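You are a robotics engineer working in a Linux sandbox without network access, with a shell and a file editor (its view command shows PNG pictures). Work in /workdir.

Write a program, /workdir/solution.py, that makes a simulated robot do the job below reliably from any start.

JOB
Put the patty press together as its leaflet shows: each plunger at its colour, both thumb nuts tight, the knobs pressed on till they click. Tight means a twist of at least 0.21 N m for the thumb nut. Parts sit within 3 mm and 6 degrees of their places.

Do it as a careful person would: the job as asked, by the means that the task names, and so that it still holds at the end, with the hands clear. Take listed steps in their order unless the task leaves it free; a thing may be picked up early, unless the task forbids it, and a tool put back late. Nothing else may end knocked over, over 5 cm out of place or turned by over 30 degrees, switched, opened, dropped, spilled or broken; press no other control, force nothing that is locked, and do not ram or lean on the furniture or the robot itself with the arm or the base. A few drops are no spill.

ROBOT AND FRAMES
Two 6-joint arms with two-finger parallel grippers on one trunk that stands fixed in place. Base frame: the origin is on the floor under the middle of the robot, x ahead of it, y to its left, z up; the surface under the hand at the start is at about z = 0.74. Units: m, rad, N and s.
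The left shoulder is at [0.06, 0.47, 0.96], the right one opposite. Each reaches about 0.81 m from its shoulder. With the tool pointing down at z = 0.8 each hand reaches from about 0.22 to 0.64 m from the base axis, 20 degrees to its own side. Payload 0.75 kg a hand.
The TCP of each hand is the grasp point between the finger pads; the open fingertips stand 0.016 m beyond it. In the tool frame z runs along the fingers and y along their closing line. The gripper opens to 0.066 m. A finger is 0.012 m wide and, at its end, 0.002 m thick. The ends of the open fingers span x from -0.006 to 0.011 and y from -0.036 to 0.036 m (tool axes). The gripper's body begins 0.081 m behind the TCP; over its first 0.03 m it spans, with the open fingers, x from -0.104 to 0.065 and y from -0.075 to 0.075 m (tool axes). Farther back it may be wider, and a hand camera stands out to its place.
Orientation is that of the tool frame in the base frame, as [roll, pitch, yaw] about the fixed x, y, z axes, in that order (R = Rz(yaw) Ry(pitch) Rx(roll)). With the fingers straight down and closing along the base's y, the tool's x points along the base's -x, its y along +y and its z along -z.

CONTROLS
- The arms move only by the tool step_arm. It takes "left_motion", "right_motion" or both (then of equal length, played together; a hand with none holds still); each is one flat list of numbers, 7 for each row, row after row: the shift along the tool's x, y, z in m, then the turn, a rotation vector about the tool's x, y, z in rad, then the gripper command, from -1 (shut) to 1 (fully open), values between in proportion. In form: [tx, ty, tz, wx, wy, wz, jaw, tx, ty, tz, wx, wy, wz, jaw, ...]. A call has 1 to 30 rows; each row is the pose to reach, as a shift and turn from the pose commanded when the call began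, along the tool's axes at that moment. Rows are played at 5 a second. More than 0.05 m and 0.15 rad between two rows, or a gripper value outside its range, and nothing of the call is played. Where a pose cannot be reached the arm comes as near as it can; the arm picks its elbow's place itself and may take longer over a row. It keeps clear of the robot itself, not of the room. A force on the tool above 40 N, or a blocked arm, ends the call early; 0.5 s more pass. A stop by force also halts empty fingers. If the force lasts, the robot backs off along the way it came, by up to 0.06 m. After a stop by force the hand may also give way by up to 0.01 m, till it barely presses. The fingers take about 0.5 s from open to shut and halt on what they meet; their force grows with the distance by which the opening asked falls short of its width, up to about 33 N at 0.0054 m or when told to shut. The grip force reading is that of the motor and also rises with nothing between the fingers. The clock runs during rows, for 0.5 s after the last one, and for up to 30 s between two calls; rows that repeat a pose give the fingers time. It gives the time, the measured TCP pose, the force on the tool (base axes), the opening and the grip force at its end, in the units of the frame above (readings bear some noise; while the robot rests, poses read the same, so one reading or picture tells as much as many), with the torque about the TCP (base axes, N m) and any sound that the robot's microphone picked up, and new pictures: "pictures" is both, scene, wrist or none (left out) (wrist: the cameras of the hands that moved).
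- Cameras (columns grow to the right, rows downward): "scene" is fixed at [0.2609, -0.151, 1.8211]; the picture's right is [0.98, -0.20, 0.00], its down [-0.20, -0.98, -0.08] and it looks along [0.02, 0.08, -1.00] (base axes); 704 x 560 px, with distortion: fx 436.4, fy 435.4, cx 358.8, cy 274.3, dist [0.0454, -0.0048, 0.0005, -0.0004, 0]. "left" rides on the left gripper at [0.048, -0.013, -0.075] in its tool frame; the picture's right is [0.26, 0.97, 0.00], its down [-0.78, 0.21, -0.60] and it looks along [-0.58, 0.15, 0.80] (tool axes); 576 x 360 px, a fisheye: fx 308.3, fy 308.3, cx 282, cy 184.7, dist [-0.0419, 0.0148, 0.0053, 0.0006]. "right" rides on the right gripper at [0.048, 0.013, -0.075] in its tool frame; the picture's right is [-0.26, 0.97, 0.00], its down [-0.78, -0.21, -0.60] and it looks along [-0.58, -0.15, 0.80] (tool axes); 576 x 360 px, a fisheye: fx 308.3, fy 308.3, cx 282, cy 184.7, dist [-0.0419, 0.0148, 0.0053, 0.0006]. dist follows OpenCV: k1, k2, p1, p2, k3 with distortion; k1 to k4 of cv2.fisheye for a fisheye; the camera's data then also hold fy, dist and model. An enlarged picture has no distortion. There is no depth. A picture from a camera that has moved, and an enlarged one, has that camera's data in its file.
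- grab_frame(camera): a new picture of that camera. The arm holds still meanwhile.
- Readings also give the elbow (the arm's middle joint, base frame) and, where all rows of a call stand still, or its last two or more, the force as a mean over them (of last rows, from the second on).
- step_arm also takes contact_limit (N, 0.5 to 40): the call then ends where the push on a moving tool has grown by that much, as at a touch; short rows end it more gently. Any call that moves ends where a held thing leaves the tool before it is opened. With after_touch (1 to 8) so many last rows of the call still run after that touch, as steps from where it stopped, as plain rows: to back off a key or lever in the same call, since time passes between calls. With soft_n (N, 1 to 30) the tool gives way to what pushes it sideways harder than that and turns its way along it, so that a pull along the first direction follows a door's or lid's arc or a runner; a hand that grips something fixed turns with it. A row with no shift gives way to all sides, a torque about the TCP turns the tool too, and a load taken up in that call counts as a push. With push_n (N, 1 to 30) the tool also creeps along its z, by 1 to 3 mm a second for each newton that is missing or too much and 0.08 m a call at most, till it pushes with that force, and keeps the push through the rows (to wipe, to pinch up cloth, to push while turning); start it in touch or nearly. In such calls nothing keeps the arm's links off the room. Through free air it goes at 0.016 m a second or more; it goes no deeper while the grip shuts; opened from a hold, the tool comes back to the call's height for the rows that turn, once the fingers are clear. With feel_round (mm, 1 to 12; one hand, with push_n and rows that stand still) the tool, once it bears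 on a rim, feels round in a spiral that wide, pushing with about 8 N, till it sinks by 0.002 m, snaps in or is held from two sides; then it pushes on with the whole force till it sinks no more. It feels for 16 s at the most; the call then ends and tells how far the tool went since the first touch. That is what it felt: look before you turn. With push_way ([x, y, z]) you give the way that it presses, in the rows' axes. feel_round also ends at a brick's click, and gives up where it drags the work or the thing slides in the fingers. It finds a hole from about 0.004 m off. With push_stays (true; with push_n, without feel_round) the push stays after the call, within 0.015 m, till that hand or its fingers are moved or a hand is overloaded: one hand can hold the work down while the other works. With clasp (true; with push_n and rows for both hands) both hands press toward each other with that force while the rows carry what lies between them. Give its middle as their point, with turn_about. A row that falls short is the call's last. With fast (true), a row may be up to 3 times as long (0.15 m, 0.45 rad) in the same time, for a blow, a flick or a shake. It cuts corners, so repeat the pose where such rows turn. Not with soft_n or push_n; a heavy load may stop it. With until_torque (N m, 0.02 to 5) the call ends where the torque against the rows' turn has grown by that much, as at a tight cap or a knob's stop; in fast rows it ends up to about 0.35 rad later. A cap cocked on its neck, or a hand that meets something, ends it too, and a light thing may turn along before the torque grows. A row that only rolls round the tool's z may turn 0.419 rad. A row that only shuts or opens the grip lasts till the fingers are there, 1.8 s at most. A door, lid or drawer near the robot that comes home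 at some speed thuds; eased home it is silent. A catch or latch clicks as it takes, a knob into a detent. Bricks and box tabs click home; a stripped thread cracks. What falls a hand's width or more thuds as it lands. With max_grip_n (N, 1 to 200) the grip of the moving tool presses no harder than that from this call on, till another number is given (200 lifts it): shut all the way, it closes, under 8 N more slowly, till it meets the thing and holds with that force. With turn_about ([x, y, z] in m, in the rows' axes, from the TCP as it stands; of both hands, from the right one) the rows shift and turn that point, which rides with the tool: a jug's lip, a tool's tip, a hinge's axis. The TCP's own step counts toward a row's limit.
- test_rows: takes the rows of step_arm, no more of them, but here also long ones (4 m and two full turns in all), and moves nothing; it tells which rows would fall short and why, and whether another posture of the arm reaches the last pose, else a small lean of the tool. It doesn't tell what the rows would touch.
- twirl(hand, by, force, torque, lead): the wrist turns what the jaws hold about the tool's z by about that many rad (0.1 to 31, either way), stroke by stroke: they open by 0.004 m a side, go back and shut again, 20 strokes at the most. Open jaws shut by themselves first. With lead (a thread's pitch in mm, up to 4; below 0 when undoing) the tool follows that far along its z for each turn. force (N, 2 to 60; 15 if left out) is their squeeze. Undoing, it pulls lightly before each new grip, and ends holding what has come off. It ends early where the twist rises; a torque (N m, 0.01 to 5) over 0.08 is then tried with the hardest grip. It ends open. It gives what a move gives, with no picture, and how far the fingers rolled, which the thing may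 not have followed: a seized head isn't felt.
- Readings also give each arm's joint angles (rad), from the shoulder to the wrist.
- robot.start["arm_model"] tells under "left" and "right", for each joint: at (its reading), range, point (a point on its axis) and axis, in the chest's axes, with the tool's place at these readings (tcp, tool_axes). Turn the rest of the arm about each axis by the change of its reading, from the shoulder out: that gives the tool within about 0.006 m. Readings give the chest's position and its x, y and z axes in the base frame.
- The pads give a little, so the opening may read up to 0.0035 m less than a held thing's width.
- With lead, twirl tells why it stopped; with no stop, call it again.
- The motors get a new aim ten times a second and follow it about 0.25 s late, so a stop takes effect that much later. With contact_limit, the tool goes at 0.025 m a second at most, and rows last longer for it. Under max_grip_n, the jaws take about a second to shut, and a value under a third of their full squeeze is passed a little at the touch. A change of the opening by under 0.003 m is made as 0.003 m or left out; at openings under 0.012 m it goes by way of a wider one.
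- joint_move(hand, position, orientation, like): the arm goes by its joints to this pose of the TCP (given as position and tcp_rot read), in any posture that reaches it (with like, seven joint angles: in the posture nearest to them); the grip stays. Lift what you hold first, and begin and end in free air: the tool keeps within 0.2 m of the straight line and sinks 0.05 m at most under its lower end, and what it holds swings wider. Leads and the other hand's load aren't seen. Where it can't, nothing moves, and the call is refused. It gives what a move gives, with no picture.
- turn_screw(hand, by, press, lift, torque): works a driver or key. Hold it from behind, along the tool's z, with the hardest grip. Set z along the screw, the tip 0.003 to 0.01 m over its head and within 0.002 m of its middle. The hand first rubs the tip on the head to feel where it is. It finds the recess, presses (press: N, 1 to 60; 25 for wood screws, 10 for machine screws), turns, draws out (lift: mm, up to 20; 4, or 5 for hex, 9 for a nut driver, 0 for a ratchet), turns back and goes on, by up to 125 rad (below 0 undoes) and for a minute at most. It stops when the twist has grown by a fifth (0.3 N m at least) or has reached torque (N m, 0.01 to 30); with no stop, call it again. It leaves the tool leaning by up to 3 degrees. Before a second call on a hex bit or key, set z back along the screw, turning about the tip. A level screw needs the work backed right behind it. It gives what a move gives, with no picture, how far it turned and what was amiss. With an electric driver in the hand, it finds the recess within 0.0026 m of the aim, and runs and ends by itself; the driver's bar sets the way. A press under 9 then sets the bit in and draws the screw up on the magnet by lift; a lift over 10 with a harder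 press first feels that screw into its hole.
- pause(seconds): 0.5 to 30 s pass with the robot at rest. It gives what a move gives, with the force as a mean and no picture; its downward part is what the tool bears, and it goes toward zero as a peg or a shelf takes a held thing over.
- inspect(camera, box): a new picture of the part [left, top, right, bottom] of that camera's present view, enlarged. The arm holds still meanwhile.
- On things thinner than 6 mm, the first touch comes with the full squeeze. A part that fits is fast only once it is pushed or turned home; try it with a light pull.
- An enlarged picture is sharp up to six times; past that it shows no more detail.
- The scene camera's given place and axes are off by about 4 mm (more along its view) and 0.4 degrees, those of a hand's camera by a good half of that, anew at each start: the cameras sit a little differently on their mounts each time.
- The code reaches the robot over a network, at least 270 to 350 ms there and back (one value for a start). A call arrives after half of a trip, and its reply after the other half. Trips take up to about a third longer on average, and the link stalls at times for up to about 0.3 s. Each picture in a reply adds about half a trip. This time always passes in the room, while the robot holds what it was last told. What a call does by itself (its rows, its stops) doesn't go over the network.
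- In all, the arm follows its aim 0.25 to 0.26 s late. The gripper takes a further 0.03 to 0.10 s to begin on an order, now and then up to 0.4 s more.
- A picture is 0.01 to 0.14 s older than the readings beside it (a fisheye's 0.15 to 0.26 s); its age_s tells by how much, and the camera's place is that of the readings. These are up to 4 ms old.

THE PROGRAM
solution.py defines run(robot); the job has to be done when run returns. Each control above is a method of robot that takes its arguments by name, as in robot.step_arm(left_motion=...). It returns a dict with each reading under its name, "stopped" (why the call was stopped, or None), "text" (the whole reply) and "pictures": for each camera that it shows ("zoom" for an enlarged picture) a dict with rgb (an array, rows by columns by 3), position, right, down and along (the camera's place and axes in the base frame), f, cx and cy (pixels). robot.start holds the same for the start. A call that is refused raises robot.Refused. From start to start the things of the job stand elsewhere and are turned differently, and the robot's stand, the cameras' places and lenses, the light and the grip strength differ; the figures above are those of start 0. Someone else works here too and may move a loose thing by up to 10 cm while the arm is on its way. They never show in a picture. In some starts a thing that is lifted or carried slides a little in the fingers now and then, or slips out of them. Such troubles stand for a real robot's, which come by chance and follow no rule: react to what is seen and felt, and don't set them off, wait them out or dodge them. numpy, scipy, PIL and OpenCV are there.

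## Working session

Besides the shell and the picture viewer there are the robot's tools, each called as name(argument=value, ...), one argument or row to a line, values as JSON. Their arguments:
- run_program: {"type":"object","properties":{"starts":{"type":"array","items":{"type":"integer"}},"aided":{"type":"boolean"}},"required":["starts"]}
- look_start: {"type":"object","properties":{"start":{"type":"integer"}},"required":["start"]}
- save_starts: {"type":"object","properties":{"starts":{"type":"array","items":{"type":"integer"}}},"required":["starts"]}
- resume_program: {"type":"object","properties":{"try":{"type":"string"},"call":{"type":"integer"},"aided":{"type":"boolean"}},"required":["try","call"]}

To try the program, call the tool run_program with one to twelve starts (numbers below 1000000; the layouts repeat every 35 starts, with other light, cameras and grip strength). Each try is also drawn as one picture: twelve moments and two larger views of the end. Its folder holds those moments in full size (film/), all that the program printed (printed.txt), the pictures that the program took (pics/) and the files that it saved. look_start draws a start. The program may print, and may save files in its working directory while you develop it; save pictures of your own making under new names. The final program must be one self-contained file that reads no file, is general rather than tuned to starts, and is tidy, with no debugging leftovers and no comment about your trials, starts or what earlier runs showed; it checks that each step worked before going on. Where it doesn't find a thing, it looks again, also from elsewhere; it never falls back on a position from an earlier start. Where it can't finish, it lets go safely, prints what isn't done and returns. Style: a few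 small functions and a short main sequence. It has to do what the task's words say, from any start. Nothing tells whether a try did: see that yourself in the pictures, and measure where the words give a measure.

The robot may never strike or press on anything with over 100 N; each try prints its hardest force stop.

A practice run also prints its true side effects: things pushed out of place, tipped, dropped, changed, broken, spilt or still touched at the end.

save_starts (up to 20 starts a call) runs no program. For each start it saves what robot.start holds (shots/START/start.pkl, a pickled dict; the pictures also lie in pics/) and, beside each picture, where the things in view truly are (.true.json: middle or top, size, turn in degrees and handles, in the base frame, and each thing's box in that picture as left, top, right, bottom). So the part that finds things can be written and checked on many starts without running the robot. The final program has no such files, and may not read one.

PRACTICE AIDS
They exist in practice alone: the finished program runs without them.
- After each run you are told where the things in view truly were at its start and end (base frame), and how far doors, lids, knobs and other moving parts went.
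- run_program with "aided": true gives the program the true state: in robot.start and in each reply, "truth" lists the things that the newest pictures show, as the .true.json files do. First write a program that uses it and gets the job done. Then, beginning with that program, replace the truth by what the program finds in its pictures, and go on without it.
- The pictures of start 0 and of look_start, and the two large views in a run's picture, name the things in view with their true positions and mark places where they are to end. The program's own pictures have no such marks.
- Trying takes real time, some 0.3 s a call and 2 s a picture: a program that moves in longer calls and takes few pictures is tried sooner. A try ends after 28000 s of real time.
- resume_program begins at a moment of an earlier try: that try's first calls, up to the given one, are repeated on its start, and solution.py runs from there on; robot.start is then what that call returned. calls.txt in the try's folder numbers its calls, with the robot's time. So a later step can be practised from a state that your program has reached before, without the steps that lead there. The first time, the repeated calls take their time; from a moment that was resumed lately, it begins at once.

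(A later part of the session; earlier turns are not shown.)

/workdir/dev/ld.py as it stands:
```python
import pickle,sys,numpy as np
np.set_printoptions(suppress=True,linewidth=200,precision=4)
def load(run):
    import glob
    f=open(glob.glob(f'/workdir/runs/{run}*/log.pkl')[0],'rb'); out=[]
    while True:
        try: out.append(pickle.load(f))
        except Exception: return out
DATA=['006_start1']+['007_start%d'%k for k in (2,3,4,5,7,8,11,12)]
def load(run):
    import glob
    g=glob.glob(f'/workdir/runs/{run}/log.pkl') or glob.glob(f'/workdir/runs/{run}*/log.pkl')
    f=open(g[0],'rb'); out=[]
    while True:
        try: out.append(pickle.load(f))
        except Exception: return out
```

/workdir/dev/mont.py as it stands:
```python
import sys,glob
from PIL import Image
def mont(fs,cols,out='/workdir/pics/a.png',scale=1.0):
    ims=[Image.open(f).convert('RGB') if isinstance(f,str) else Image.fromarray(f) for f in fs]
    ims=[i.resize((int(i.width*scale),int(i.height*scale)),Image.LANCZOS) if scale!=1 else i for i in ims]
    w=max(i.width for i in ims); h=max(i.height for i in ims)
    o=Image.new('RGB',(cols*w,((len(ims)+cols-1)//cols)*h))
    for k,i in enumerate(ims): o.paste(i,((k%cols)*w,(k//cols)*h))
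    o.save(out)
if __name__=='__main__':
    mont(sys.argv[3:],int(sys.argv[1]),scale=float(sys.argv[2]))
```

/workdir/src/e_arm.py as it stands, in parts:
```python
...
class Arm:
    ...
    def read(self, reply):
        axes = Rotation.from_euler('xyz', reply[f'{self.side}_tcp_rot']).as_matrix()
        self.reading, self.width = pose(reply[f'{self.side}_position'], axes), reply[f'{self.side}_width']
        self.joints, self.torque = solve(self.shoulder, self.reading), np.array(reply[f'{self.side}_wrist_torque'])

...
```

```bash
cd /workdir; sed -n '/^850 plan/,/^914 plan/p' runs/018_start11/log.txt | cut -c1-200 | grep -v "route\|mount\|locate\|stops so far: 1, the hardest at 40 N]" | head -50; echo; grep -h -B1 "heard: snap" runs/018*/log.txt | cut -c1-150; grep -h -A1 "heard: snap" runs/018*/log.txt | grep press | cut -c1-150
```

```text
850 plan yellow knob 2.82 [[right 35.00 [1.75 1.69] [0.90 0.50]]] 
851 refit yellow knob 0.99 [0.03 0.05 0.00 0.00 0.00 0.00]
852 refit yellow knob 0.97 [0.01 0.02 0.00 0.00 0.00 0.00]
853 align 0 [[-0.41 0.51 0.20 3.09 -1.68 1.07]] [-0.32]
858 align 3 [[1.03 -0.59 0.19 -2.77 -6.54 5.11]] [0.06]
859 closed [34.30]
861 grip yellow knob 0.84 [86] [-0.52 1.26 0.93 -0.00 -0.18 -0.02]
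861 refit yellow plunger 1.00 [-0.44 0.09 -0.05 -0.02 -0.17 -0.00]
862 grip yellow knob 0.79 [85] [-0.11 -0.23 -0.02 -0.32 0.09 0.00]
867 align 4 [[0.78 -0.23 1.20 3.06 -4.69 0.71]] [-0.42]
868 lower 7.00 [[-0.84 -0.39 7.27]]
869 lower 3.00 [[-0.56 0.82 3.69]]
870 lower -1.50 [[0.40 0.74 1.84]]
872 refit yellow knob 1.00 [0.67 0.43 0.69 -0.00 -0.16 -0.00]
872 placed yellow knob [-0.76 0.12 1.84] 1.00 true [0.521, 0.026, 0.877] tilt 0 yaw -3.0
876 refit yellow knob 0.98 [-0.09 -0.02 0.07 -0.02 0.04 0.00]
882 align 4 [[-1.43 -0.76 -1.65 -6.37 5.13 3.79]] [-3.00]
884 press 4 [1.44 2.32 2.01] true [0.52, 0.026, 0.877] tilt 0 yaw -2.0
885 press 8 [1.26 2.89 1.34] true [0.52, 0.027, 0.877] tilt 1 yaw -2.0
886 press 12 [1.91 5.22 -0.13] true [0.521, 0.028, 0.877] tilt 8 yaw -2.0
887 press 16 [2.15 5.64 -0.28] true [0.521, 0.028, 0.877] tilt 9 yaw -2.0
888 press 20 [2.63 6.63 -0.23] true [0.521, 0.029, 0.877] tilt 9 yaw -3.0
889 press 24 [1.93 6.67 -0.30] true [0.52, 0.029, 0.877] tilt 9 yaw -3.0
890 press 28 [2.15 6.76 -0.56] true [0.52, 0.029, 0.877] tilt 9 yaw -3.0
891 press 32 [1.59 6.81 -0.54] true [0.52, 0.029, 0.877] tilt 9 yaw -3.0
892 TEXT [stops so far: 1, the hardest at 40 N stopped in row 4 (left hand): the force on the tool passed its limit at 40 N (the readings are from after the stop); the commanded pose is now the measur
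892 MISSED stopped in row 4 (left hand): the force on the tool passed its limit at 40 N (the readings are from after the stop); the commanded pose is now the measured one
904 survey 17 [0.52 0.02 0.74]
906 refit yellow knob 0.99 [0.04 -0.15 0.04 -0.00 -0.02 0.00]
908 align 0 [[-0.20 -0.90 1.12 -2.16 -2.19 -4.13]] [-0.02]
910 press 4 [0.68 1.24 1.89] true [0.52, 0.026, 0.877] tilt 0 yaw 0.0
911 press 8 [0.48 0.82 0.91] true [0.52, 0.026, 0.877] tilt 1 yaw 1.0
912 press 12 [0.56 2.27 0.77] true [0.52, 0.027, 0.877] tilt 3 yaw 1.0
913 press 16 [0.65 2.18 -0.65] true [0.521, 0.027, 0.876] tilt 3 yaw 1.0
914 plan green knob 1.29 [[right 28.00 [1.15 0.65] [0.94 0.70]]] 

912 press 12 [0.56 2.27 0.77] true [0.52, 0.027, 0.877] tilt 3 yaw 1.0
913 TEXT [heard: snap stops so far: 1, the hardest at 40 N]
--
955 press 12 [-0.27 -0.38 1.67] true [0.52, -0.04, 0.877] tilt 1 yaw -160.0
956 TEXT [heard: snap stops so far: 1, the hardest at 40 N]
--
987 press 12 [0.19 2.26 -1.98] true [0.519, 0.091, 0.877] tilt 2 yaw 6.0
988 TEXT [heard: snap stops so far: 1, the hardest at 40 N]
--
898 press 12 [0.75 1.61 0.78] true [0.469, 0.059, 0.877] tilt 1 yaw 76.0
899 TEXT [heard: snap]
--
933 press 20 [-0.41 2.44 -0.82] true [0.469, 0.19, 0.877] tilt 2 yaw 1.0
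934 TEXT [heard: snap]
--
965 press 16 [-0.01 1.06 -0.83] true [0.47, 0.123, 0.877] tilt 0 yaw -72.0
966 TEXT [heard: snap]
--
829 press 20 [-0.58 -1.63 -1.63] true [0.459, -0.145, 0.877] tilt 1 yaw 152.0
830 TEXT [heard: snap]
--
862 press 32 [-5.62 0.14 -1.70] true [0.464, -0.011, 0.876] tilt 8 yaw -72.0
863 TEXT [heard: snap]
--
887 press 12 [-0.84 -1.27 -1.12] true [0.464, -0.077, 0.877] tilt 1 yaw 158.0
888 TEXT [heard: snap]
--
707 press 8 [-1.24 0.71 0.53] true [0.47, 0.041, 0.877] tilt 1 yaw 98.0
708 TEXT [heard: snap]
--
739 press 16 [-1.52 -0.41 -0.71] true [0.469, -0.09, 0.877] tilt 1 yaw -39.0
740 TEXT [heard: snap]
--
769 press 12 [-1.31 -1.54 0.35] true [0.468, -0.027, 0.877] tilt 3 yaw -165.0
770 TEXT [heard: snap]
913 press 16 [0.65 2.18 -0.65] true [0.521, 0.027, 0.876] tilt 3 yaw 1.0
956 press 16 [-0.95 -1.76 0.22] true [0.52, -0.041, 0.876] tilt 3 yaw -160.0
988 press 16 [0.30 2.87 -3.17] true [0.52, 0.092, 0.876] tilt 2 yaw 6.0
899 press 16 [1.37 3.51 -0.76] true [0.469, 0.06, 0.876] tilt 4 yaw 76.0
934 press 24 [0.39 2.01 -1.59] true [0.47, 0.19, 0.876] tilt 1 yaw 1.0
966 press 20 [-0.41 1.57 -2.13] true [0.469, 0.123, 0.876] tilt 0 yaw -72.0
830 press 24 [-0.87 -1.53 -2.40] true [0.459, -0.145, 0.876] tilt 0 yaw 152.0
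863 press 36 [-5.60 -0.79 -2.41] true [0.464, -0.012, 0.875] tilt 6 yaw -72.0
888 press 16 [-2.68 -2.05 -2.68] true [0.463, -0.078, 0.876] tilt 4 yaw 157.0
708 press 12 [-1.53 1.50 -0.49] true [0.47, 0.041, 0.876] tilt 3 yaw 98.0
740 press 20 [-2.72 -0.51 -2.31] true [0.469, -0.09, 0.876] tilt 4 yaw -39.0
770 press 16 [-1.61 -0.53 -0.93] true [0.468, -0.026, 0.875] tilt 2 yaw -165.0
```

```bash
cd /workdir; grep -E "tighten|stroke|MISSED|refit nut|placed nut" runs/018_start10/log.txt | cut -c1-210 | awk 'NR<8 || NR>14' | head -120
```

```text
288 refit nut 1.00 [-0.06 0.01 0.00 0.00 0.00 0.00]
289 refit nut 1.00 [0.00 -0.01 0.00 0.00 0.00 0.00]
315 refit nut 0.85 [0.37 0.04 -0.05 0.01 0.03 0.00]
315 placed nut [0.00 0.00 6.09] 0.85 true [0.47, 0.093, 0.836] tilt 0 yaw -133.0
315 tighten left 13.96 105.00 6.11
316 refit nut 0.91 [0.19 0.03 0.04 -0.02 -0.02 -0.00]
317 refit nut 0.84 [0.14 -0.04 -0.02 -0.00 -0.04 -0.00]
365 stroke 105.00 [0.07] 28.90 [-2.99 -0.61 -2.07] true [0.47, 0.093, 0.833] tilt 0 yaw 104.0
370 stroke 105.00 [0.10] 28.50 [-3.50 -0.92 -3.02] true [0.47, 0.093, 0.833] tilt 0 yaw -1.0
380 stroke 105.00 [0.02 0.03 0.06 0.07] 28.90 [-2.62 -0.20 -1.47] true [0.47, 0.093, 0.832] tilt 0 yaw -106.0
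388 stroke 105.00 [-0.03 0.02 -0.08 0.10] 28.50 [-3.19 -0.91 -0.77] true [0.47, 0.093, 0.832] tilt 0 yaw 149.0
396 stroke 105.00 [0.03 0.02 -0.03 -0.07] 28.90 [-3.37 -0.91 -2.09] true [0.47, 0.093, 0.832] tilt 0 yaw 43.0
405 stroke 105.00 [-0.13 0.01 0.11 0.06] 28.50 [-2.90 -0.61 -1.06] true [0.47, 0.093, 0.831] tilt 0 yaw -61.0
413 stroke 105.00 [0.04 -0.10 0.01 0.07] 28.90 [-3.07 -1.01 0.04] true [0.47, 0.093, 0.831] tilt 0 yaw -166.0
422 stroke 105.00 [0.06 0.01 0.05 0.01] 28.50 [-3.10 -1.11 0.49] true [0.47, 0.093, 0.83] tilt 0 yaw 89.0
432 stroke 105.00 [0.02 0.07 0.05 -0.04] 28.90 [-3.35 -1.01 -1.42] true [0.47, 0.093, 0.83] tilt 0 yaw -16.0
442 stroke 105.00 [0.03 0.04 0.10 -0.05] 28.50 [-3.40 -1.31 0.02] true [0.47, 0.093, 0.83] tilt 0 yaw -121.0
454 stroke 105.00 [0.05 -0.06 -0.02 0.08] 28.90 [-3.60 -1.02 -0.45] true [0.47, 0.093, 0.829] tilt 0 yaw 133.0
462 stroke 105.00 [0.01 -0.02 -0.05 0.01] 28.50 [-2.47 0.10 -2.47] true [0.47, 0.093, 0.829] tilt 0 yaw 29.0
472 stroke 105.00 [-0.01 -0.03 0.01 0.08] 28.90 [-3.37 -1.01 -0.25] true [0.47, 0.093, 0.829] tilt 0 yaw -76.0
484 stroke 105.00 [0.07 0.04 0.12 0.16] 28.10 [-7.85 -5.37 0.54] true [0.47, 0.093, 0.828] tilt 0 yaw -161.0
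489 stroke 26.25 [0.24] 28.10 [0.53 -2.42 0.58] true [0.47, 0.093, 0.828] tilt 0 yaw -162.0
500 stroke 25.00 [0.35 0.21 0.19 0.03 0.14] 28.50 [-0.56 -0.63 0.28] true [0.47, 0.093, 0.828] tilt 0 yaw -162.0
513 stroke 25.00 [0.31 0.19 0.13 0.03 0.07] 28.50 [-0.11 -1.28 0.40] true [0.47, 0.093, 0.828] tilt 0 yaw -163.0
526 stroke 25.00 [0.32 0.17 0.16 0.20 0.03] 28.50 [-0.25 -1.32 0.69] true [0.47, 0.093, 0.828] tilt 0 yaw -164.0
533 refit nut 1.00 [-0.04 0.04 0.00 0.00 0.00 0.00]
534 refit nut 0.98 [-0.02 0.01 0.00 0.00 0.00 0.00]
540 MISSED stopped in row 6 (right hand): the held thing left the tool; the commanded pose is now the measured one
553 refit nut 0.57 [-1.15 -1.73 0.00 0.00 0.00 0.00]
554 refit nut 0.48 [-0.10 -0.11 0.00 0.00 0.00 0.00]
582 refit nut 0.75 [0.01 -0.13 0.04 -0.01 0.00 -0.00]
582 placed nut [0.00 0.00 2.73] 0.75 true [0.47, -0.143, 0.836] tilt 180 yaw -165.0
582 tighten right 21.00 120.00 5.60
583 refit nut 0.79 [0.03 -0.09 0.03 0.01 -0.01 0.00]
584 refit nut 0.77 [-0.00 -0.03 0.03 0.02 0.02 -0.00]
596 stroke 120.00 [-0.09 -0.02 -0.03 -0.12] 28.50 [1.41 -0.59 -0.07] true [0.47, -0.143, 0.836] tilt 180 yaw 75.0
606 stroke 120.00 [-0.16 -0.05 -0.06 -0.10] 28.10 [1.01 -0.68 0.44] true [0.47, -0.143, 0.835] tilt 180 yaw -45.0
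617 stroke 120.00 [-0.01 -0.03 0.00 -0.06] 28.10 [1.21 -0.58 -0.84] true [0.47, -0.143, 0.835] tilt 180 yaw -165.0
628 stroke 120.00 [-0.11 -0.02 -0.02 -0.06] 28.50 [0.71 -0.77 -0.63] true [0.47, -0.143, 0.834] tilt 180 yaw 75.0
636 stroke 120.00 [-0.02 -0.17 -0.04 -0.09] 28.50 [0.71 -0.88 -1.01] true [0.47, -0.143, 0.834] tilt 180 yaw -45.0
644 stroke 120.00 [-0.00 0.02 0.00 0.01] 28.10 [0.93 -0.18 -3.09] true [0.469, -0.143, 0.833] tilt 180 yaw -164.0
652 stroke 120.00 [-0.03 0.03 -0.00 -0.11] 28.50 [0.41 -0.68 1.13] true [0.469, -0.143, 0.833] tilt 180 yaw 75.0
661 stroke 120.00 [0.04 -0.08 -0.20 -0.11] 28.10 [0.63 -0.68 0.15] true [0.469, -0.143, 0.833] tilt 180 yaw -45.0
670 stroke 120.00 [-0.11 -0.09 -0.02 0.00] 28.10 [0.42 -0.77 -0.85] true [0.469, -0.143, 0.832] tilt 180 yaw -165.0
678 stroke 120.00 [0.06 -0.03 -0.05 0.01] 28.50 [0.21 -0.87 -0.65] true [0.469, -0.143, 0.832] tilt 180 yaw 75.0
688 stroke 120.00 [-0.06 -0.08 0.01 -0.08] 28.10 [0.32 -0.87 -0.75] true [0.469, -0.143, 0.831] tilt 180 yaw -45.0
700 stroke 120.00 [0.03 0.07 -0.04 -0.04] 28.10 [0.22 -1.17 0.35] true [0.469, -0.143, 0.831] tilt 180 yaw -164.0
712 stroke 120.00 [-0.00 -0.02 0.01 -0.09] 28.50 [-0.09 -1.27 0.45] true [0.469, -0.143, 0.831] tilt 180 yaw 75.0
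724 stroke 120.00 [-0.11 -0.08 -0.04 -0.15] 28.10 [0.32 -0.87 -1.15] true [0.47, -0.143, 0.83] tilt 180 yaw -45.0
732 stroke 120.00 [-0.05 0.02 -0.01 -0.13] 28.10 [0.43 -0.98 0.75] true [0.47, -0.143, 0.83] tilt 180 yaw -165.0
743 stroke 120.00 [0.03 -0.06 0.04 -0.01] 28.50 [0.62 -0.76 -1.56] true [0.469, -0.143, 0.829] tilt 180 yaw 76.0
755 stroke 120.00 [0.00 0.07 -0.03 -0.10] 28.10 [0.02 -1.08 0.16] true [0.469, -0.143, 0.829] tilt 180 yaw -45.0
767 stroke 120.00 [0.02 -0.07 -0.00 0.10] 28.10 [0.13 -0.98 -0.15] true [0.469, -0.143, 0.828] tilt 180 yaw -164.0
779 MISSED stopped in row 6 (right hand): the held thing left the tool; the commanded pose is now the measured one
790 tighten right 21.02 120.00 5.59
792 refit nut 0.31 [1.28 -1.19 -0.23 0.07 0.08 0.00]
792 MISSED the nut is not where it was
803 tighten right 21.02 120.00 5.59
805 refit nut 0.35 [1.56 -1.27 -0.27 0.07 0.10 -0.00]
805 MISSED the nut is not where it was
816 tighten right 21.02 120.00 5.59
818 refit nut 0.31 [1.47 -1.06 -0.23 0.05 0.09 -0.00]
818 MISSED the nut is not where it was
829 tighten right 21.02 120.00 5.59
831 refit nut 0.35 [1.53 -1.22 -0.28 0.07 0.10 0.00]
831 MISSED the nut is not where it was
842 tighten right 21.02 120.00 5.59
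844 refit nut 0.39 [1.52 -1.21 -0.26 0.07 0.09 -0.00]
844 MISSED the nut is not where it was
855 tighten right 21.02 120.00 5.59
857 refit nut 0.33 [1.82 -1.20 -0.29 0.07 0.11 0.00]
857 MISSED the nut is not where it was
868 tighten right 21.02 120.00 5.59
870 refit nut 0.35 [1.74 -1.56 -0.34 0.07 0.11 -0.00]
870 MISSED the nut is not where it was
881 tighten right 21.02 120.00 5.59
883 refit nut 0.38 [1.69 -1.27 -0.28 0.07 0.11 -0.00]
883 MISSED the nut is not where it was
```

```bash
cd /workdir; sed -n '/^53[0-9] plan/,/^560 /p' runs/018_start10/log.txt | cut -c1-200 | head -30; cd dev; export OMP_NUM_THREADS=1; python - <<'E'
exec(open('lib.py').read())
L=load('018_start10')
for n,name,kw,r in L:
    if (533<=n<=542 or 774<=n<=781) and r and r.get('truth'): print(n,name,r.get('time'),r.get('right_position'),r.get('right_width'),r.get('right_grasp_force'),r.get('heard'),len(kw.get('right_motion',[]))//7,[ (t['centre'],t['tilt'],t['yaw']) for t in r['truth'] if 'nut' in t['name']],r.get('right_wrist_torque'))
L=load('018_start5')
for n,name,kw,r in L:
    if (708<=n<=716 or 736<=n<=744) and r and r.get('truth'): print(n,name,r.get('time'),r.get('right_position'),r.get('right_width'),r.get('right_grasp_force'),r.get('heard'),len(kw.get('right_motion',[]))//7,[ (t['centre'],t['tilt'],t['yaw']) for t in r['truth'] if 'nut' in t['name']][-1:],r.get('right_wrist_torque'))
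E
grep -E "tighten|stroke|MISSED" ../runs/018_start5/log.txt | tail -22 | cut -c1-200
```

```text
533 step_arm 1384.1 [0.3802, -0.2124, 0.8014] 0.0417 0.0 None 17 [([0.47, 0.093, 0.828], 0, -164.0)] [-0.03, 0.07, 0.02]
534 step_arm 1386.3 [0.3795, -0.2084, 0.7801] 0.0417 0.1 None 6 [([0.47, 0.093, 0.828], 0, -164.0)] [0.02, 0.06, 0.03]
535 step_arm 1388.4 [0.3763, -0.208, 0.7788] 0.0417 0.0 None 5 [([0.47, 0.093, 0.828], 0, -164.0)] [0.06, -0.09, 0.03]
536 step_arm 1391.2 [0.3731, -0.2057, 0.762] 0.0417 0.0 None 10 [([0.47, 0.093, 0.828], 0, -164.0)] [0.0, -0.08, -0.03]
537 step_arm 1393.0 [0.3737, -0.2039, 0.762] 0.0417 0.0 None 5 [([0.47, 0.093, 0.828], 0, -164.0)] [0.0, -0.05, -0.02]
538 step_arm 1394.6 [0.3733, -0.2041, 0.762] 0.0289 33.6 None 3 [([0.47, 0.093, 0.828], 0, -164.0)] [-0.02, -0.04, 0.02]
539 step_arm 1396.6 [0.3724, -0.2045, 0.7808] 0.0289 32.6 None 6 [([0.47, 0.093, 0.828], 0, -164.0)] [-0.02, 0.07, -0.03]
540 step_arm 1399.2 [0.371, -0.205, 0.8992] 0.0 26.3 None 18 [([0.47, 0.093, 0.828], 0, -164.0)] [0.02, -0.06, 0.01]
541 step_arm 1400.8 [0.3709, -0.205, 0.8992] 0.0101 0.1 None 3 [([0.47, 0.093, 0.828], 0, -164.0)] [0.0, -0.08, 0.02]
542 step_arm 1403.3 [0.3768, -0.2117, 0.9355] 0.0101 0.0 None 9 [([0.47, 0.093, 0.828], 0, -164.0)] [-0.09, -0.02, -0.14]
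774 step_arm 1977.8 [0.4718, -0.1436, 0.8425] 0.0421 0.1 None 5 [([0.47, 0.093, 0.828], 0, -164.0), ([0.469, -0.143, 0.828], 180, -164.0)] [-0.08, 0.05, -0.09]
775 step_arm 1979.5 [0.4716, -0.1439, 0.8425] 0.0281 33.5 None 3 [([0.47, 0.093, 0.828], 0, -163.0), ([0.469, -0.143, 0.828], 180, -164.0)] [0.02, -0.16, -0.02]
776 step_arm 1982.3 [0.4705, -0.1441, 0.8426] 0.0289 32.6 None 10 [([0.47, 0.093, 0.828], 0, -163.0), ([0.469, -0.143, 0.828], 180, -173.0)] [-0.05, 0.21, 0.17]
777 step_arm 1985.1 [0.4698, -0.1436, 0.8428] 0.0289 33.8 None 10 [([0.47, 0.093, 0.828], 0, -163.0), ([0.469, -0.143, 0.828], 180, -173.0)] [-0.13, 0.14, 0.09]
778 step_arm 1987.9 [0.4717, -0.1383, 0.8434] 0.0281 33.7 None 10 [([0.47, 0.093, 0.828], 0, -164.0), ([0.469, -0.143, 0.828], 180, -174.0)] [0.13, -0.11, 0.09]
779 step_arm 1990.4 [0.4754, -0.1397, 0.8551] 0.0 25.9 None 10 [([0.47, 0.092, 0.828], 0, -164.0), ([0.467, -0.144, 0.828], 180, -175.0)] [0.02, 0.05, 0.05]
780 step_arm 1992.1 [0.4758, -0.1394, 0.8556] 0.0101 0.1 None 3 [([0.47, 0.092, 0.828], 0, -164.0), ([0.467, -0.144, 0.828], 180, -175.0)] [-0.08, 0.05, -0.04]
781 step_arm 1994.6 [0.4626, -0.1482, 0.8883] 0.0101 0.0 None 9 [([0.47, 0.092, 0.828], 0, -164.0), ([0.467, -0.144, 0.828], 180, -175.0)] [-0.03, 0.03, -0.04]
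708 step_arm 1894.5 [0.4677, -0.1895, 0.8366] 0.0418 0.0 None 5 [([0.47, 0.042, 0.828], 0, -94.0)] [0.01, 0.06, 0.01]
709 step_arm 1896.3 [0.4678, -0.1898, 0.8372] 0.0418 0.1 None 5 [([0.47, 0.042, 0.828], 0, -94.0)] [-0.04, 0.08, 0.03]
710 step_arm 1898.2 [0.4677, -0.1897, 0.8376] 0.0418 0.1 None 5 [([0.47, 0.042, 0.828], 0, -94.0)] [0.04, 0.04, 0.06]
711 step_arm 1900.0 [0.4686, -0.1886, 0.8368] 0.0418 0.1 None 5 [([0.47, 0.042, 0.828], 0, -94.0)] [-0.01, 0.07, -0.06]
712 step_arm 1901.6 [0.4683, -0.1889, 0.8368] 0.0286 33.1 None 3 [([0.47, 0.042, 0.828], 0, -94.0)] [0.33, -0.14, -0.03]
713 step_arm 1904.5 [0.4661, -0.1876, 0.8385] 0.0286 33.6 None 10 [([0.47, 0.042, 0.828], 0, -94.0)] [0.21, -0.3, 0.03]
714 step_arm 1907.3 [0.4668, -0.1822, 0.8414] 0.0279 30.2 None 10 [([0.47, 0.042, 0.828], 0, -94.0)] [0.09, -0.27, -0.07]
715 step_arm 1910.2 [0.4653, -0.1733, 0.8529] 0.0 25.9 None 10 [([0.47, 0.04, 0.828], 0, -97.0)] [-0.08, 0.07, -0.01]
716 step_arm 1911.8 [0.4651, -0.1741, 0.8527] 0.0099 0.0 None 3 [([0.47, 0.04, 0.828], 0, -97.0)] [0.07, -0.05, 0.01]
736 step_arm 1958.0 [0.4592, -0.1875, 0.8445] 0.0289 33.4 None 10 [([0.459, -0.196, 0.828], 0, -175.0)] [-0.01, -0.32, 0.02]
737 step_arm 1960.8 [0.4608, -0.182, 0.8475] 0.0279 32.6 None 10 [([0.458, -0.196, 0.828], 0, -176.0)] [0.08, -0.2, 0.03]
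738 step_arm 1962.5 [0.4582, -0.1833, 0.8458] 0.0418 0.1 None 3 [([0.458, -0.196, 0.828], 0, -176.0)] [0.05, -0.07, -0.03]
739 step_arm 1967.9 [0.4596, -0.1918, 0.8383] 0.0418 0.0 None 23 [([0.458, -0.196, 0.828], 0, -176.0)] [0.1, -0.08, 0.01]
740 step_arm 1969.7 [0.4603, -0.1915, 0.8373] 0.0418 0.0 None 5 [([0.458, -0.196, 0.828], 0, -176.0)] [-0.01, 0.01, 0.06]
741 step_arm 1971.4 [0.4595, -0.1925, 0.8371] 0.0289 33.6 None 3 [([0.458, -0.196, 0.828], 0, -175.0)] [0.16, -0.25, -0.14]
742 step_arm 1974.2 [0.4618, -0.2004, 0.8383] 0.0275 33.1 None 10 [([0.458, -0.196, 0.828], 0, -176.0)] [-0.15, 0.05, 0.16]
743 step_arm 1976.7 [0.4696, -0.2116, 0.8412] 0.0 23.9 None 10 [([0.458, -0.196, 0.828], 0, -176.0)] [-0.02, 0.1, 0.02]
744 step_arm 1978.3 [0.4699, -0.2137, 0.8416] 0.0099 0.0 None 3 [([0.458, -0.196, 0.828], 0, -176.0)] [0.01, -0.1, 0.0]
608 stroke 120.00 [-0.03] 28.20 [1.76 -1.37 -1.20] true [0.47, 0.043, 0.828] tilt 0 yaw -95.0
613 stroke 120.00 [0.00] 28.20 [1.68 -1.15 -1.10] true [0.47, 0.043, 0.828] tilt 0 yaw -95.0
621 stroke 120.00 [-0.01 -0.03 -0.03 0.07] 28.20 [1.67 -1.27 -0.36] true [0.47, 0.043, 0.828] tilt 0 yaw -94.0
629 stroke 120.00 [-0.08 -0.04 0.02 -0.08] 28.20 [1.08 -1.63 -1.03] true [0.47, 0.043, 0.828] tilt 0 yaw -94.0
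639 stroke 120.00 [-0.11 0.03 -0.00 -0.09] 28.20 [1.68 -1.31 -1.41] true [0.47, 0.043, 0.828] tilt 0 yaw -94.0
648 stroke 120.00 [0.04 -0.06 -0.03 -0.08] 28.20 [1.67 -1.12 -0.55] true [0.47, 0.043, 0.828] tilt 0 yaw -94.0
657 stroke 120.00 [0.03 -0.10 0.03 -0.16] 28.20 [1.17 -1.59 -0.18] true [0.47, 0.042, 0.828] tilt 0 yaw -95.0
669 stroke 120.00 [0.03 -0.02 0.08 -0.13] 28.20 [1.59 -1.58 -0.08] true [0.47, 0.042, 0.828] tilt 0 yaw -94.0
677 stroke 120.00 [-0.01 0.03 0.01 -0.05] 28.20 [1.35 -1.76 0.96] true [0.47, 0.042, 0.828] tilt 0 yaw -94.0
686 stroke 120.00 [0.00 -0.07 -0.00 0.18] 28.20 [0.61 -1.87 -0.43] true [0.47, 0.042, 0.828] tilt 0 yaw -94.0
696 stroke 120.00 [0.20 0.19 0.05 0.03] 28.60 [1.80 -1.29 0.44] true [0.47, 0.042, 0.828] tilt 0 yaw -94.0
705 stroke 120.00 [0.01 0.03 0.11 0.14] 28.60 [2.10 -1.26 1.03] true [0.47, 0.042, 0.828] tilt 0 yaw -94.0
715 MISSED stopped in row 10 (right hand): the held thing left the tool; the commanded pose is now the measured one
726 tighten right 21.07 120.00 5.56
737 stroke 120.00 [0.11 0.14 0.13 0.04] 27.90 [6.29 3.47 1.82] true [0.458, -0.196, 0.828] tilt 0 yaw -176.0
743 MISSED stopped in row 6 (right hand): the held thing left the tool; the commanded pose is now the measured one
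754 tighten right 20.75 120.00 5.76
765 stroke 120.00 [0.12 0.11 -0.06 0.12] 28.90 [1.41 0.11 0.10] true [0.457, -0.196, 0.828] tilt 0 yaw -176.0
770 stroke 30.00 [0.23] 28.90 [-0.03 -0.74 -0.14] true [0.457, -0.196, 0.828] tilt 0 yaw -176.0
779 stroke 15.00 [-0.02 0.21 0.55] 28.60 [0.76 -1.82 -0.45] true [0.457, -0.196, 0.828] tilt 0 yaw -177.0
786 stroke 15.00 [-0.08 0.30 0.54] 28.60 [0.96 -1.86 0.70] true [0.457, -0.196, 0.828] tilt 0 yaw -177.0
795 stroke 25.00 [0.19 0.26 0.37 0.24 0.24] 28.90 [0.53 -1.72 -0.04] true [0.457, -0.196, 0.828] tilt 0 yaw -178.0
```

```bash
cd /workdir; grep -n "until_torque" dev/e*.py | cut -c1-220; for r in 014 015 016; do echo == $r; grep -E "TEXT|stroke|twist" runs/${r}_start1/log.txt | cut -c1-260 | head -24; done
```

```text
== 014
0 stroke 2.09
== 015
0 stroke 2.09
== 016
33 stroke 105.00 [0.01] 28.70 [0.90 -0.10 1.16] true [0.47, -0.143, 0.836] tilt 0 yaw -79.0
38 stroke 105.00 [0.07] 29.00 [-0.49 -1.04 -0.93] true [0.47, -0.143, 0.835] tilt 0 yaw 176.0
43 stroke 105.00 [0.02] 28.40 [-0.47 -0.73 0.04] true [0.47, -0.143, 0.835] tilt 0 yaw 73.0
49 stroke 105.00 [-0.01] 29.00 [-1.25 -0.88 0.32] true [0.469, -0.143, 0.834] tilt 0 yaw -32.0
58 stroke 105.00 [0.12] 28.40 [-1.60 -1.20 -0.45] true [0.469, -0.143, 0.834] tilt 0 yaw -136.0
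63 stroke 105.00 [-0.02] 29.00 [-1.82 -1.16 -1.39] true [0.469, -0.143, 0.834] tilt 0 yaw 119.0
69 stroke 105.00 [-0.02] 28.40 [-1.90 -1.51 1.65] true [0.469, -0.143, 0.833] tilt 0 yaw 15.0
75 stroke 105.00 [-0.04] 29.00 [-1.90 -1.26 -1.52] true [0.469, -0.143, 0.833] tilt 0 yaw -90.0
80 stroke 105.00 [0.00] 28.40 [-0.94 -0.89 1.55] true [0.469, -0.143, 0.833] tilt 0 yaw 165.0
87 stroke 105.00 [0.01] 29.00 [-1.89 -1.45 0.41] true [0.469, -0.143, 0.832] tilt 0 yaw 60.0
96 stroke 105.00 [-0.09] 28.40 [-1.85 -1.30 -0.38] true [0.469, -0.143, 0.832] tilt 0 yaw -45.0
105 stroke 105.00 [-0.01] 29.00 [-1.52 -1.41 -0.28] true [0.469, -0.143, 0.832] tilt 0 yaw -149.0
114 stroke 105.00 [-0.02 0.08 -0.00 0.04] 28.40 [-1.31 -1.16 0.30] true [0.469, -0.143, 0.831] tilt 0 yaw 106.0
123 stroke 105.00 [-0.05 -0.01 0.11 0.02] 29.00 [-2.11 -1.68 -0.02] true [0.469, -0.143, 0.831] tilt 0 yaw 2.0
131 stroke 105.00 [-0.06 -0.01 0.05 0.01] 28.40 [-1.36 -1.41 -1.28] true [0.469, -0.143, 0.83] tilt 0 yaw -104.0
140 stroke 105.00 [-0.00 -0.06 0.10 -0.04] 29.00 [-1.39 -1.18 -0.74] true [0.469, -0.143, 0.83] tilt 0 yaw 152.0
148 stroke 105.00 [0.00 0.07 0.02 -0.07] 28.40 [-1.54 -1.29 -0.53] true [0.469, -0.143, 0.83] tilt 0 yaw 47.0
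156 stroke 105.00 [0.00 -0.04 0.03 -0.05] 29.00 [-1.09 -0.73 -0.60] true [0.469, -0.143, 0.829] tilt 0 yaw -58.0
164 stroke 105.00 [0.12 0.06 -0.04 0.02] 28.40 [-1.72 -1.32 0.51] true [0.469, -0.143, 0.829] tilt 0 yaw -164.0
173 stroke 105.00 [0.08 0.05 -0.02 -0.08] 29.00 [-1.96 -1.44 -1.83] true [0.469, -0.143, 0.829] tilt 0 yaw 92.0
182 stroke 78.75 [-0.04 0.05 0.26] 28.40 [-1.02 -1.34 -1.78] true [0.469, -0.143, 0.828] tilt 0 yaw 14.0
191 stroke 24.00 [0.14 0.00 0.24 0.39] 28.40 [0.14 -0.85 -1.12] true [0.469, -0.143, 0.828] tilt 0 yaw 10.0
199 stroke 24.00 [0.30 0.09 0.09 0.28] 28.40 [0.87 -2.27 2.26] true [0.469, -0.143, 0.828] tilt 0 yaw 10.0
207 stroke 24.00 [0.25 0.21 0.03 0.41] 28.40 [-0.06 1.45 -0.17] true [0.469, -0.143, 0.828] tilt 0 yaw 9.0
```

```bash
cd /workdir; grep -n "until_torque" -r runs/01[45]*/solution.py | cut -c1-260; head -50 runs/015_start1/log.txt | cut -c1-220; tail -12 runs/015_start1/log.txt | cut -c1-260; cat runs/015_start1/printed.txt | tail -5; tail -30 runs/014_start1/log.txt | cut -c1-220
```

```text
runs/014_start1/solution.py:1239:        r=b.play([arm],p,[-2*UP]*len(p[0]),until_torque=.25)
0 stroke 2.09
1 turn 2.09 120.04 7.93 29.00 [-0.19 -0.21 0.06] -0.01 24.80 None [[836.00 -175.00]]
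4 align 0 [[-0.84 0.06 -1.09 2.59 0.89 2.45]] [0.41]
5 shut 2.09 0.12 8.07 29.00 [-0.11 -0.11 -0.06] -0.05 25.00 None [[836.00 -175.00]]
6 turn 4.19 119.82 8.55 29.00 [0.00 0.04 0.11] 0.11 24.50 None [[835.00 66.00]]
9 align 0 [[0.45 -0.33 -0.58 -1.16 -2.75 -3.95]] [0.16]
10 shut 4.19 -0.13 7.15 29.00 [-0.16 0.16 -0.05] -0.00 25.10 None [[835.00 66.00]]
11 turn 6.28 119.79 7.47 29.00 [-0.07 -0.23 0.13] 0.08 24.80 None [[835.00 -53.00]]
14 align 0 [[-0.84 -0.51 -0.32 -2.59 1.33 2.44]] [0.02]
15 shut 6.28 0.05 6.45 29.00 [0.12 -0.07 0.04] 0.01 25.30 None [[835.00 -53.00]]
16 turn 8.38 119.79 6.86 28.70 [0.09 -0.06 0.02] 0.03 25.20 None [[834.00 -171.00]]
19 align 0 [[-0.33 -0.23 0.37 1.85 -0.97 -1.43]] [0.18]
20 shut 8.38 -0.11 5.26 28.70 [-0.07 -0.04 -0.04] -0.03 24.40 None [[834.00 -171.00]]
21 turn 10.47 119.80 5.87 28.70 [0.08 0.03 -0.02] 0.00 25.60 None [[834.00 70.00]]
24 align 0 [[0.15 -0.83 -0.33 -2.21 -2.25 0.86]] [0.04]
25 shut 10.47 0.14 5.55 28.70 [-0.05 0.24 -0.05] -0.02 24.60 None [[834.00 70.00]]
26 turn 12.57 119.77 6.16 28.40 [0.07 0.09 -0.04] -0.01 25.40 None [[833.00 -48.00]]
29 align 0 [[-0.06 -0.55 -0.62 -4.07 -5.76 -0.26]] [-0.23]
30 shut 12.57 -0.12 5.46 28.40 [-0.03 -0.10 0.00] -0.00 25.00 None [[833.00 -48.00]]
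31 turn 14.66 119.76 5.67 28.40 [0.24 0.24 -0.01] 0.08 25.10 None [[833.00 -167.00]]
34 align 0 [[-0.43 -0.21 -1.17 -3.38 -0.50 -0.55]] [-0.74]
35 shut 14.66 -0.03 5.65 28.40 [-0.13 -0.03 -0.09] -0.07 25.00 None [[833.00 -167.00]]
36 turn 16.76 119.70 6.07 28.40 [-0.24 -0.15 0.11] 0.03 25.60 None [[833.00 74.00]]
40 align 1 [[0.18 -0.23 0.41 1.35 -1.86 0.61]] [-1.22]
41 shut 16.76 -0.10 3.56 28.40 [0.07 0.11 0.00] -0.00 25.10 None [[833.00 74.00]]
42 turn 18.85 119.79 4.06 28.40 [-0.27 -0.28 0.16] 0.06 25.00 None [[832.00 -45.00]]
45 align 0 [[-0.41 0.48 1.39 1.84 -0.99 0.66]] [-0.62]
46 shut 18.85 0.02 2.25 28.40 [0.13 0.09 0.03] 0.01 24.90 None [[832.00 -45.00]]
47 turn 20.94 119.90 2.74 28.40 [-0.17 0.13 0.01] -0.01 25.10 None [[832.00 -165.00]]
51 align 1 [[-0.22 -0.42 0.28 -0.34 -0.98 0.22]] [-0.19]
52 shut 20.94 0.01 2.95 28.40 [-0.10 -0.05 -0.02] -0.01 25.10 None [[832.00 -165.00]]
53 turn 23.04 119.67 3.56 28.40 [-0.35 -0.19 0.14] 0.03 25.20 None [[831.00 76.00]]
59 align 3 [[-0.83 -0.53 -0.25 1.69 -0.94 2.61]] [-0.49]
60 shut 23.04 0.15 3.06 28.40 [-0.02 -0.06 -0.03] -0.03 25.60 None [[831.00 76.00]]
61 turn 25.13 120.07 3.63 28.40 [-0.34 -0.14 0.01] -0.09 25.30 None [[831.00 -45.00]]
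64 align 0 [[-0.51 -0.40 0.44 -2.90 0.34 0.62]] [-0.30]
65 shut 25.13 -0.00 1.73 28.40 [0.20 -0.10 0.03] -0.02 24.80 None [[831.00 -44.00]]
66 turn 27.23 119.62 2.37 28.40 [-0.34 -0.20 0.08] -0.03 25.00 None [[831.00 -164.00]]
69 align 0 [[-0.30 0.19 -1.19 2.01 1.18 -1.49]] [-0.82]
70 shut 27.23 -0.09 2.88 28.40 [0.12 0.13 0.04] 0.03 24.90 None [[831.00 -164.00]]
71 turn 29.32 119.92 3.25 28.40 [-0.14 0.19 0.03] 0.02 25.00 None [[830.00 76.00]]
74 align 0 [[-0.59 -0.10 0.48 3.73 2.50 0.84]] [-0.61]
75 shut 29.32 0.02 1.09 28.40 [0.14 0.06 0.00] -0.02 25.60 None [[830.00 76.00]]
76 turn 31.42 119.89 1.69 28.40 [-0.06 -0.16 0.04] 0.00 25.40 None [[830.00 -44.00]]
80 align 1 [[-0.40 -0.50 0.59 0.30 -0.19 -3.63]] [0.03]
81 shut 31.42 -0.22 0.46 28.40 [-0.10 -0.13 -0.02] -0.01 24.90 None [[830.00 -44.00]]
82 turn 33.51 119.72 0.83 28.40 [0.00 0.03 0.12] 0.12 24.50 None [[829.00 -164.00]]
86 align 1 [[0.08 -0.81 -0.41 -3.02 -1.86 1.83]] [-0.28]
87 shut 33.51 -0.01 1.13 28.40 [-0.12 0.27 -0.09] -0.04 24.70 None [[829.00 -164.00]]
88 turn 35.60 119.60 1.48 28.40 [-0.27 -0.16 0.12] 0.03 24.80 None [[829.00 76.00]]
134 step 22.9 37.70 22.75 12.40 0.00 [0.04 0.06 0.01] 0.02 19.30 None [[828.00 -71.00]]
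135 step 25.8 37.70 25.75 12.43 0.00 [-0.01 -0.08 0.03] 0.01 19.70 None [[828.00 -71.00]]
136 step 28.6 37.70 28.73 12.26 0.00 [0.02 0.07 0.01] 0.02 19.80 None [[828.00 -71.00]]
137 step 31.5 37.70 31.27 12.30 0.00 [0.04 -0.04 0.06] 0.05 19.90 None [[828.00 -71.00]]
138 step 34.4 37.70 34.46 12.19 0.00 [0.06 0.00 0.02] 0.01 18.80 None [[828.00 -71.00]]
139 step 37.2 37.70 37.16 12.10 0.00 [0.02 -0.10 0.07] 0.04 19.30 None [[828.00 -71.00]]
140 step 40.1 37.70 40.03 12.42 0.00 [-0.01 -0.03 0.07] 0.06 19.50 None [[828.00 -71.00]]
141 step 43.0 37.70 42.93 12.29 0.00 [0.08 0.07 -0.08] -0.07 19.60 None [[828.00 -71.00]]
142 step 68.8 37.70 68.56 11.96 0.00 [-0.02 -0.02 0.08] 0.07 20.10 None [[828.00 -71.00]]
143 step 91.7 37.70 91.37 11.85 0.00 [-0.01 -0.03 0.06] 0.05 19.30 None [[828.00 -71.00]]
150 align 4 [[-0.97 0.83 -7.05 8.06 10.44 -3.14]] [-3.00]
151 shut 37.70 -0.24 7.25 28.40 [-0.08 -0.09 0.03] 0.04 24.80 None [[828.00 -71.00]]
74 pause [0.19 0.02 -0.18]
76 mount [0.66 0.61] [0.55 0.39 0.76]
76 locate left 0.46 426 [1.08 -1.31 -0.38 0.04 -0.09 -0.02] [0.24 0.13 0.31 0.09 0.14 0.09]
76 refit nut 0.64 [0.20 -0.09 -0.41 0.00 0.00 0.00]
76 height 4.25 [-0.01 -0.07 -0.05] [828.00]
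78 turn 19 2.08 40.21 [3.48 -2.35 16.93] 0.00 [0.05 0.02 -0.03] [-0.50 -0.50 -0.50] None [828.00]
80 mount [0.67 0.62] [0.97 0.41 0.16]
80 locate left 0.47 426 [-1.10 1.24 -0.71 0.21 0.15 -0.01] [0.24 0.14 0.33 0.09 0.15 0.09]
80 refit nut 0.69 [0.20 -0.10 -0.59 0.00 0.00 0.00]
80 height 3.66 [0.11 0.05 0.02] [828.00]
82 turn 20 2.08 42.29 [3.91 -1.73 17.19] 0.00 [0.03 -0.02 -0.01] [-6.20 4.20 -0.40] None [828.00]
84 mount [0.64 0.61] [0.65 -0.19 0.29]
84 locate left 0.48 424 [0.43 -1.16 0.27 -0.22 -0.09 0.07] [0.24 0.13 0.29 0.08 0.15 0.09]
84 refit nut 0.70 [0.09 -0.07 -0.17 0.00 0.00 0.00]
84 height 3.49 [-0.07 -0.04 0.01] [828.00]
86 turn 21 2.08 44.38 [4.75 -1.86 16.99] 0.00 [0.05 0.08 -0.09] [0.80 -0.20 0.40] None [828.00]
88 mount [0.64 0.62] [0.81 0.16 0.33]
88 locate left 0.53 426 [-0.42 0.16 -0.47 -0.04 0.06 0.07] [0.24 0.14 0.30 0.08 0.15 0.09]
88 refit nut 0.64 [0.11 -0.16 -0.28 0.00 0.00 0.00]
88 height 3.21 [0.03 0.06 -0.06] [828.00]
90 turn 22 2.08 46.46 [3.53 -1.66 14.59] 0.00 [-0.07 -0.07 0.03] [-3.30 1.90 -1.70] None [828.00]
92 mount [0.65 0.59] [0.82 0.10 0.67]
92 locate left 0.50 417 [0.55 0.23 -0.17 -0.03 -0.09 -0.05] [0.24 0.14 0.31 0.08 0.15 0.09]
92 refit nut 0.60 [0.09 -0.15 -0.31 0.00 0.00 0.00]
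92 height 2.89 [-0.01 -0.10 -0.10] [828.00]
94 turn 23 2.07 48.53 [3.91 -0.86 14.40] 0.00 [0.02 -0.03 0.05] [-2.00 1.60 -0.90] None [828.00]
96 mount [0.65 0.61] [0.55 0.24 0.61]
96 locate left 0.54 428 [0.35 -0.35 0.07 -0.18 -0.09 0.03] [0.24 0.13 0.29 0.08 0.15 0.09]
96 refit nut 0.65 [0.10 -0.13 -0.25 0.00 0.00 0.00]
96 height 2.64 [-0.10 -0.06 -0.07] [828.00]
```

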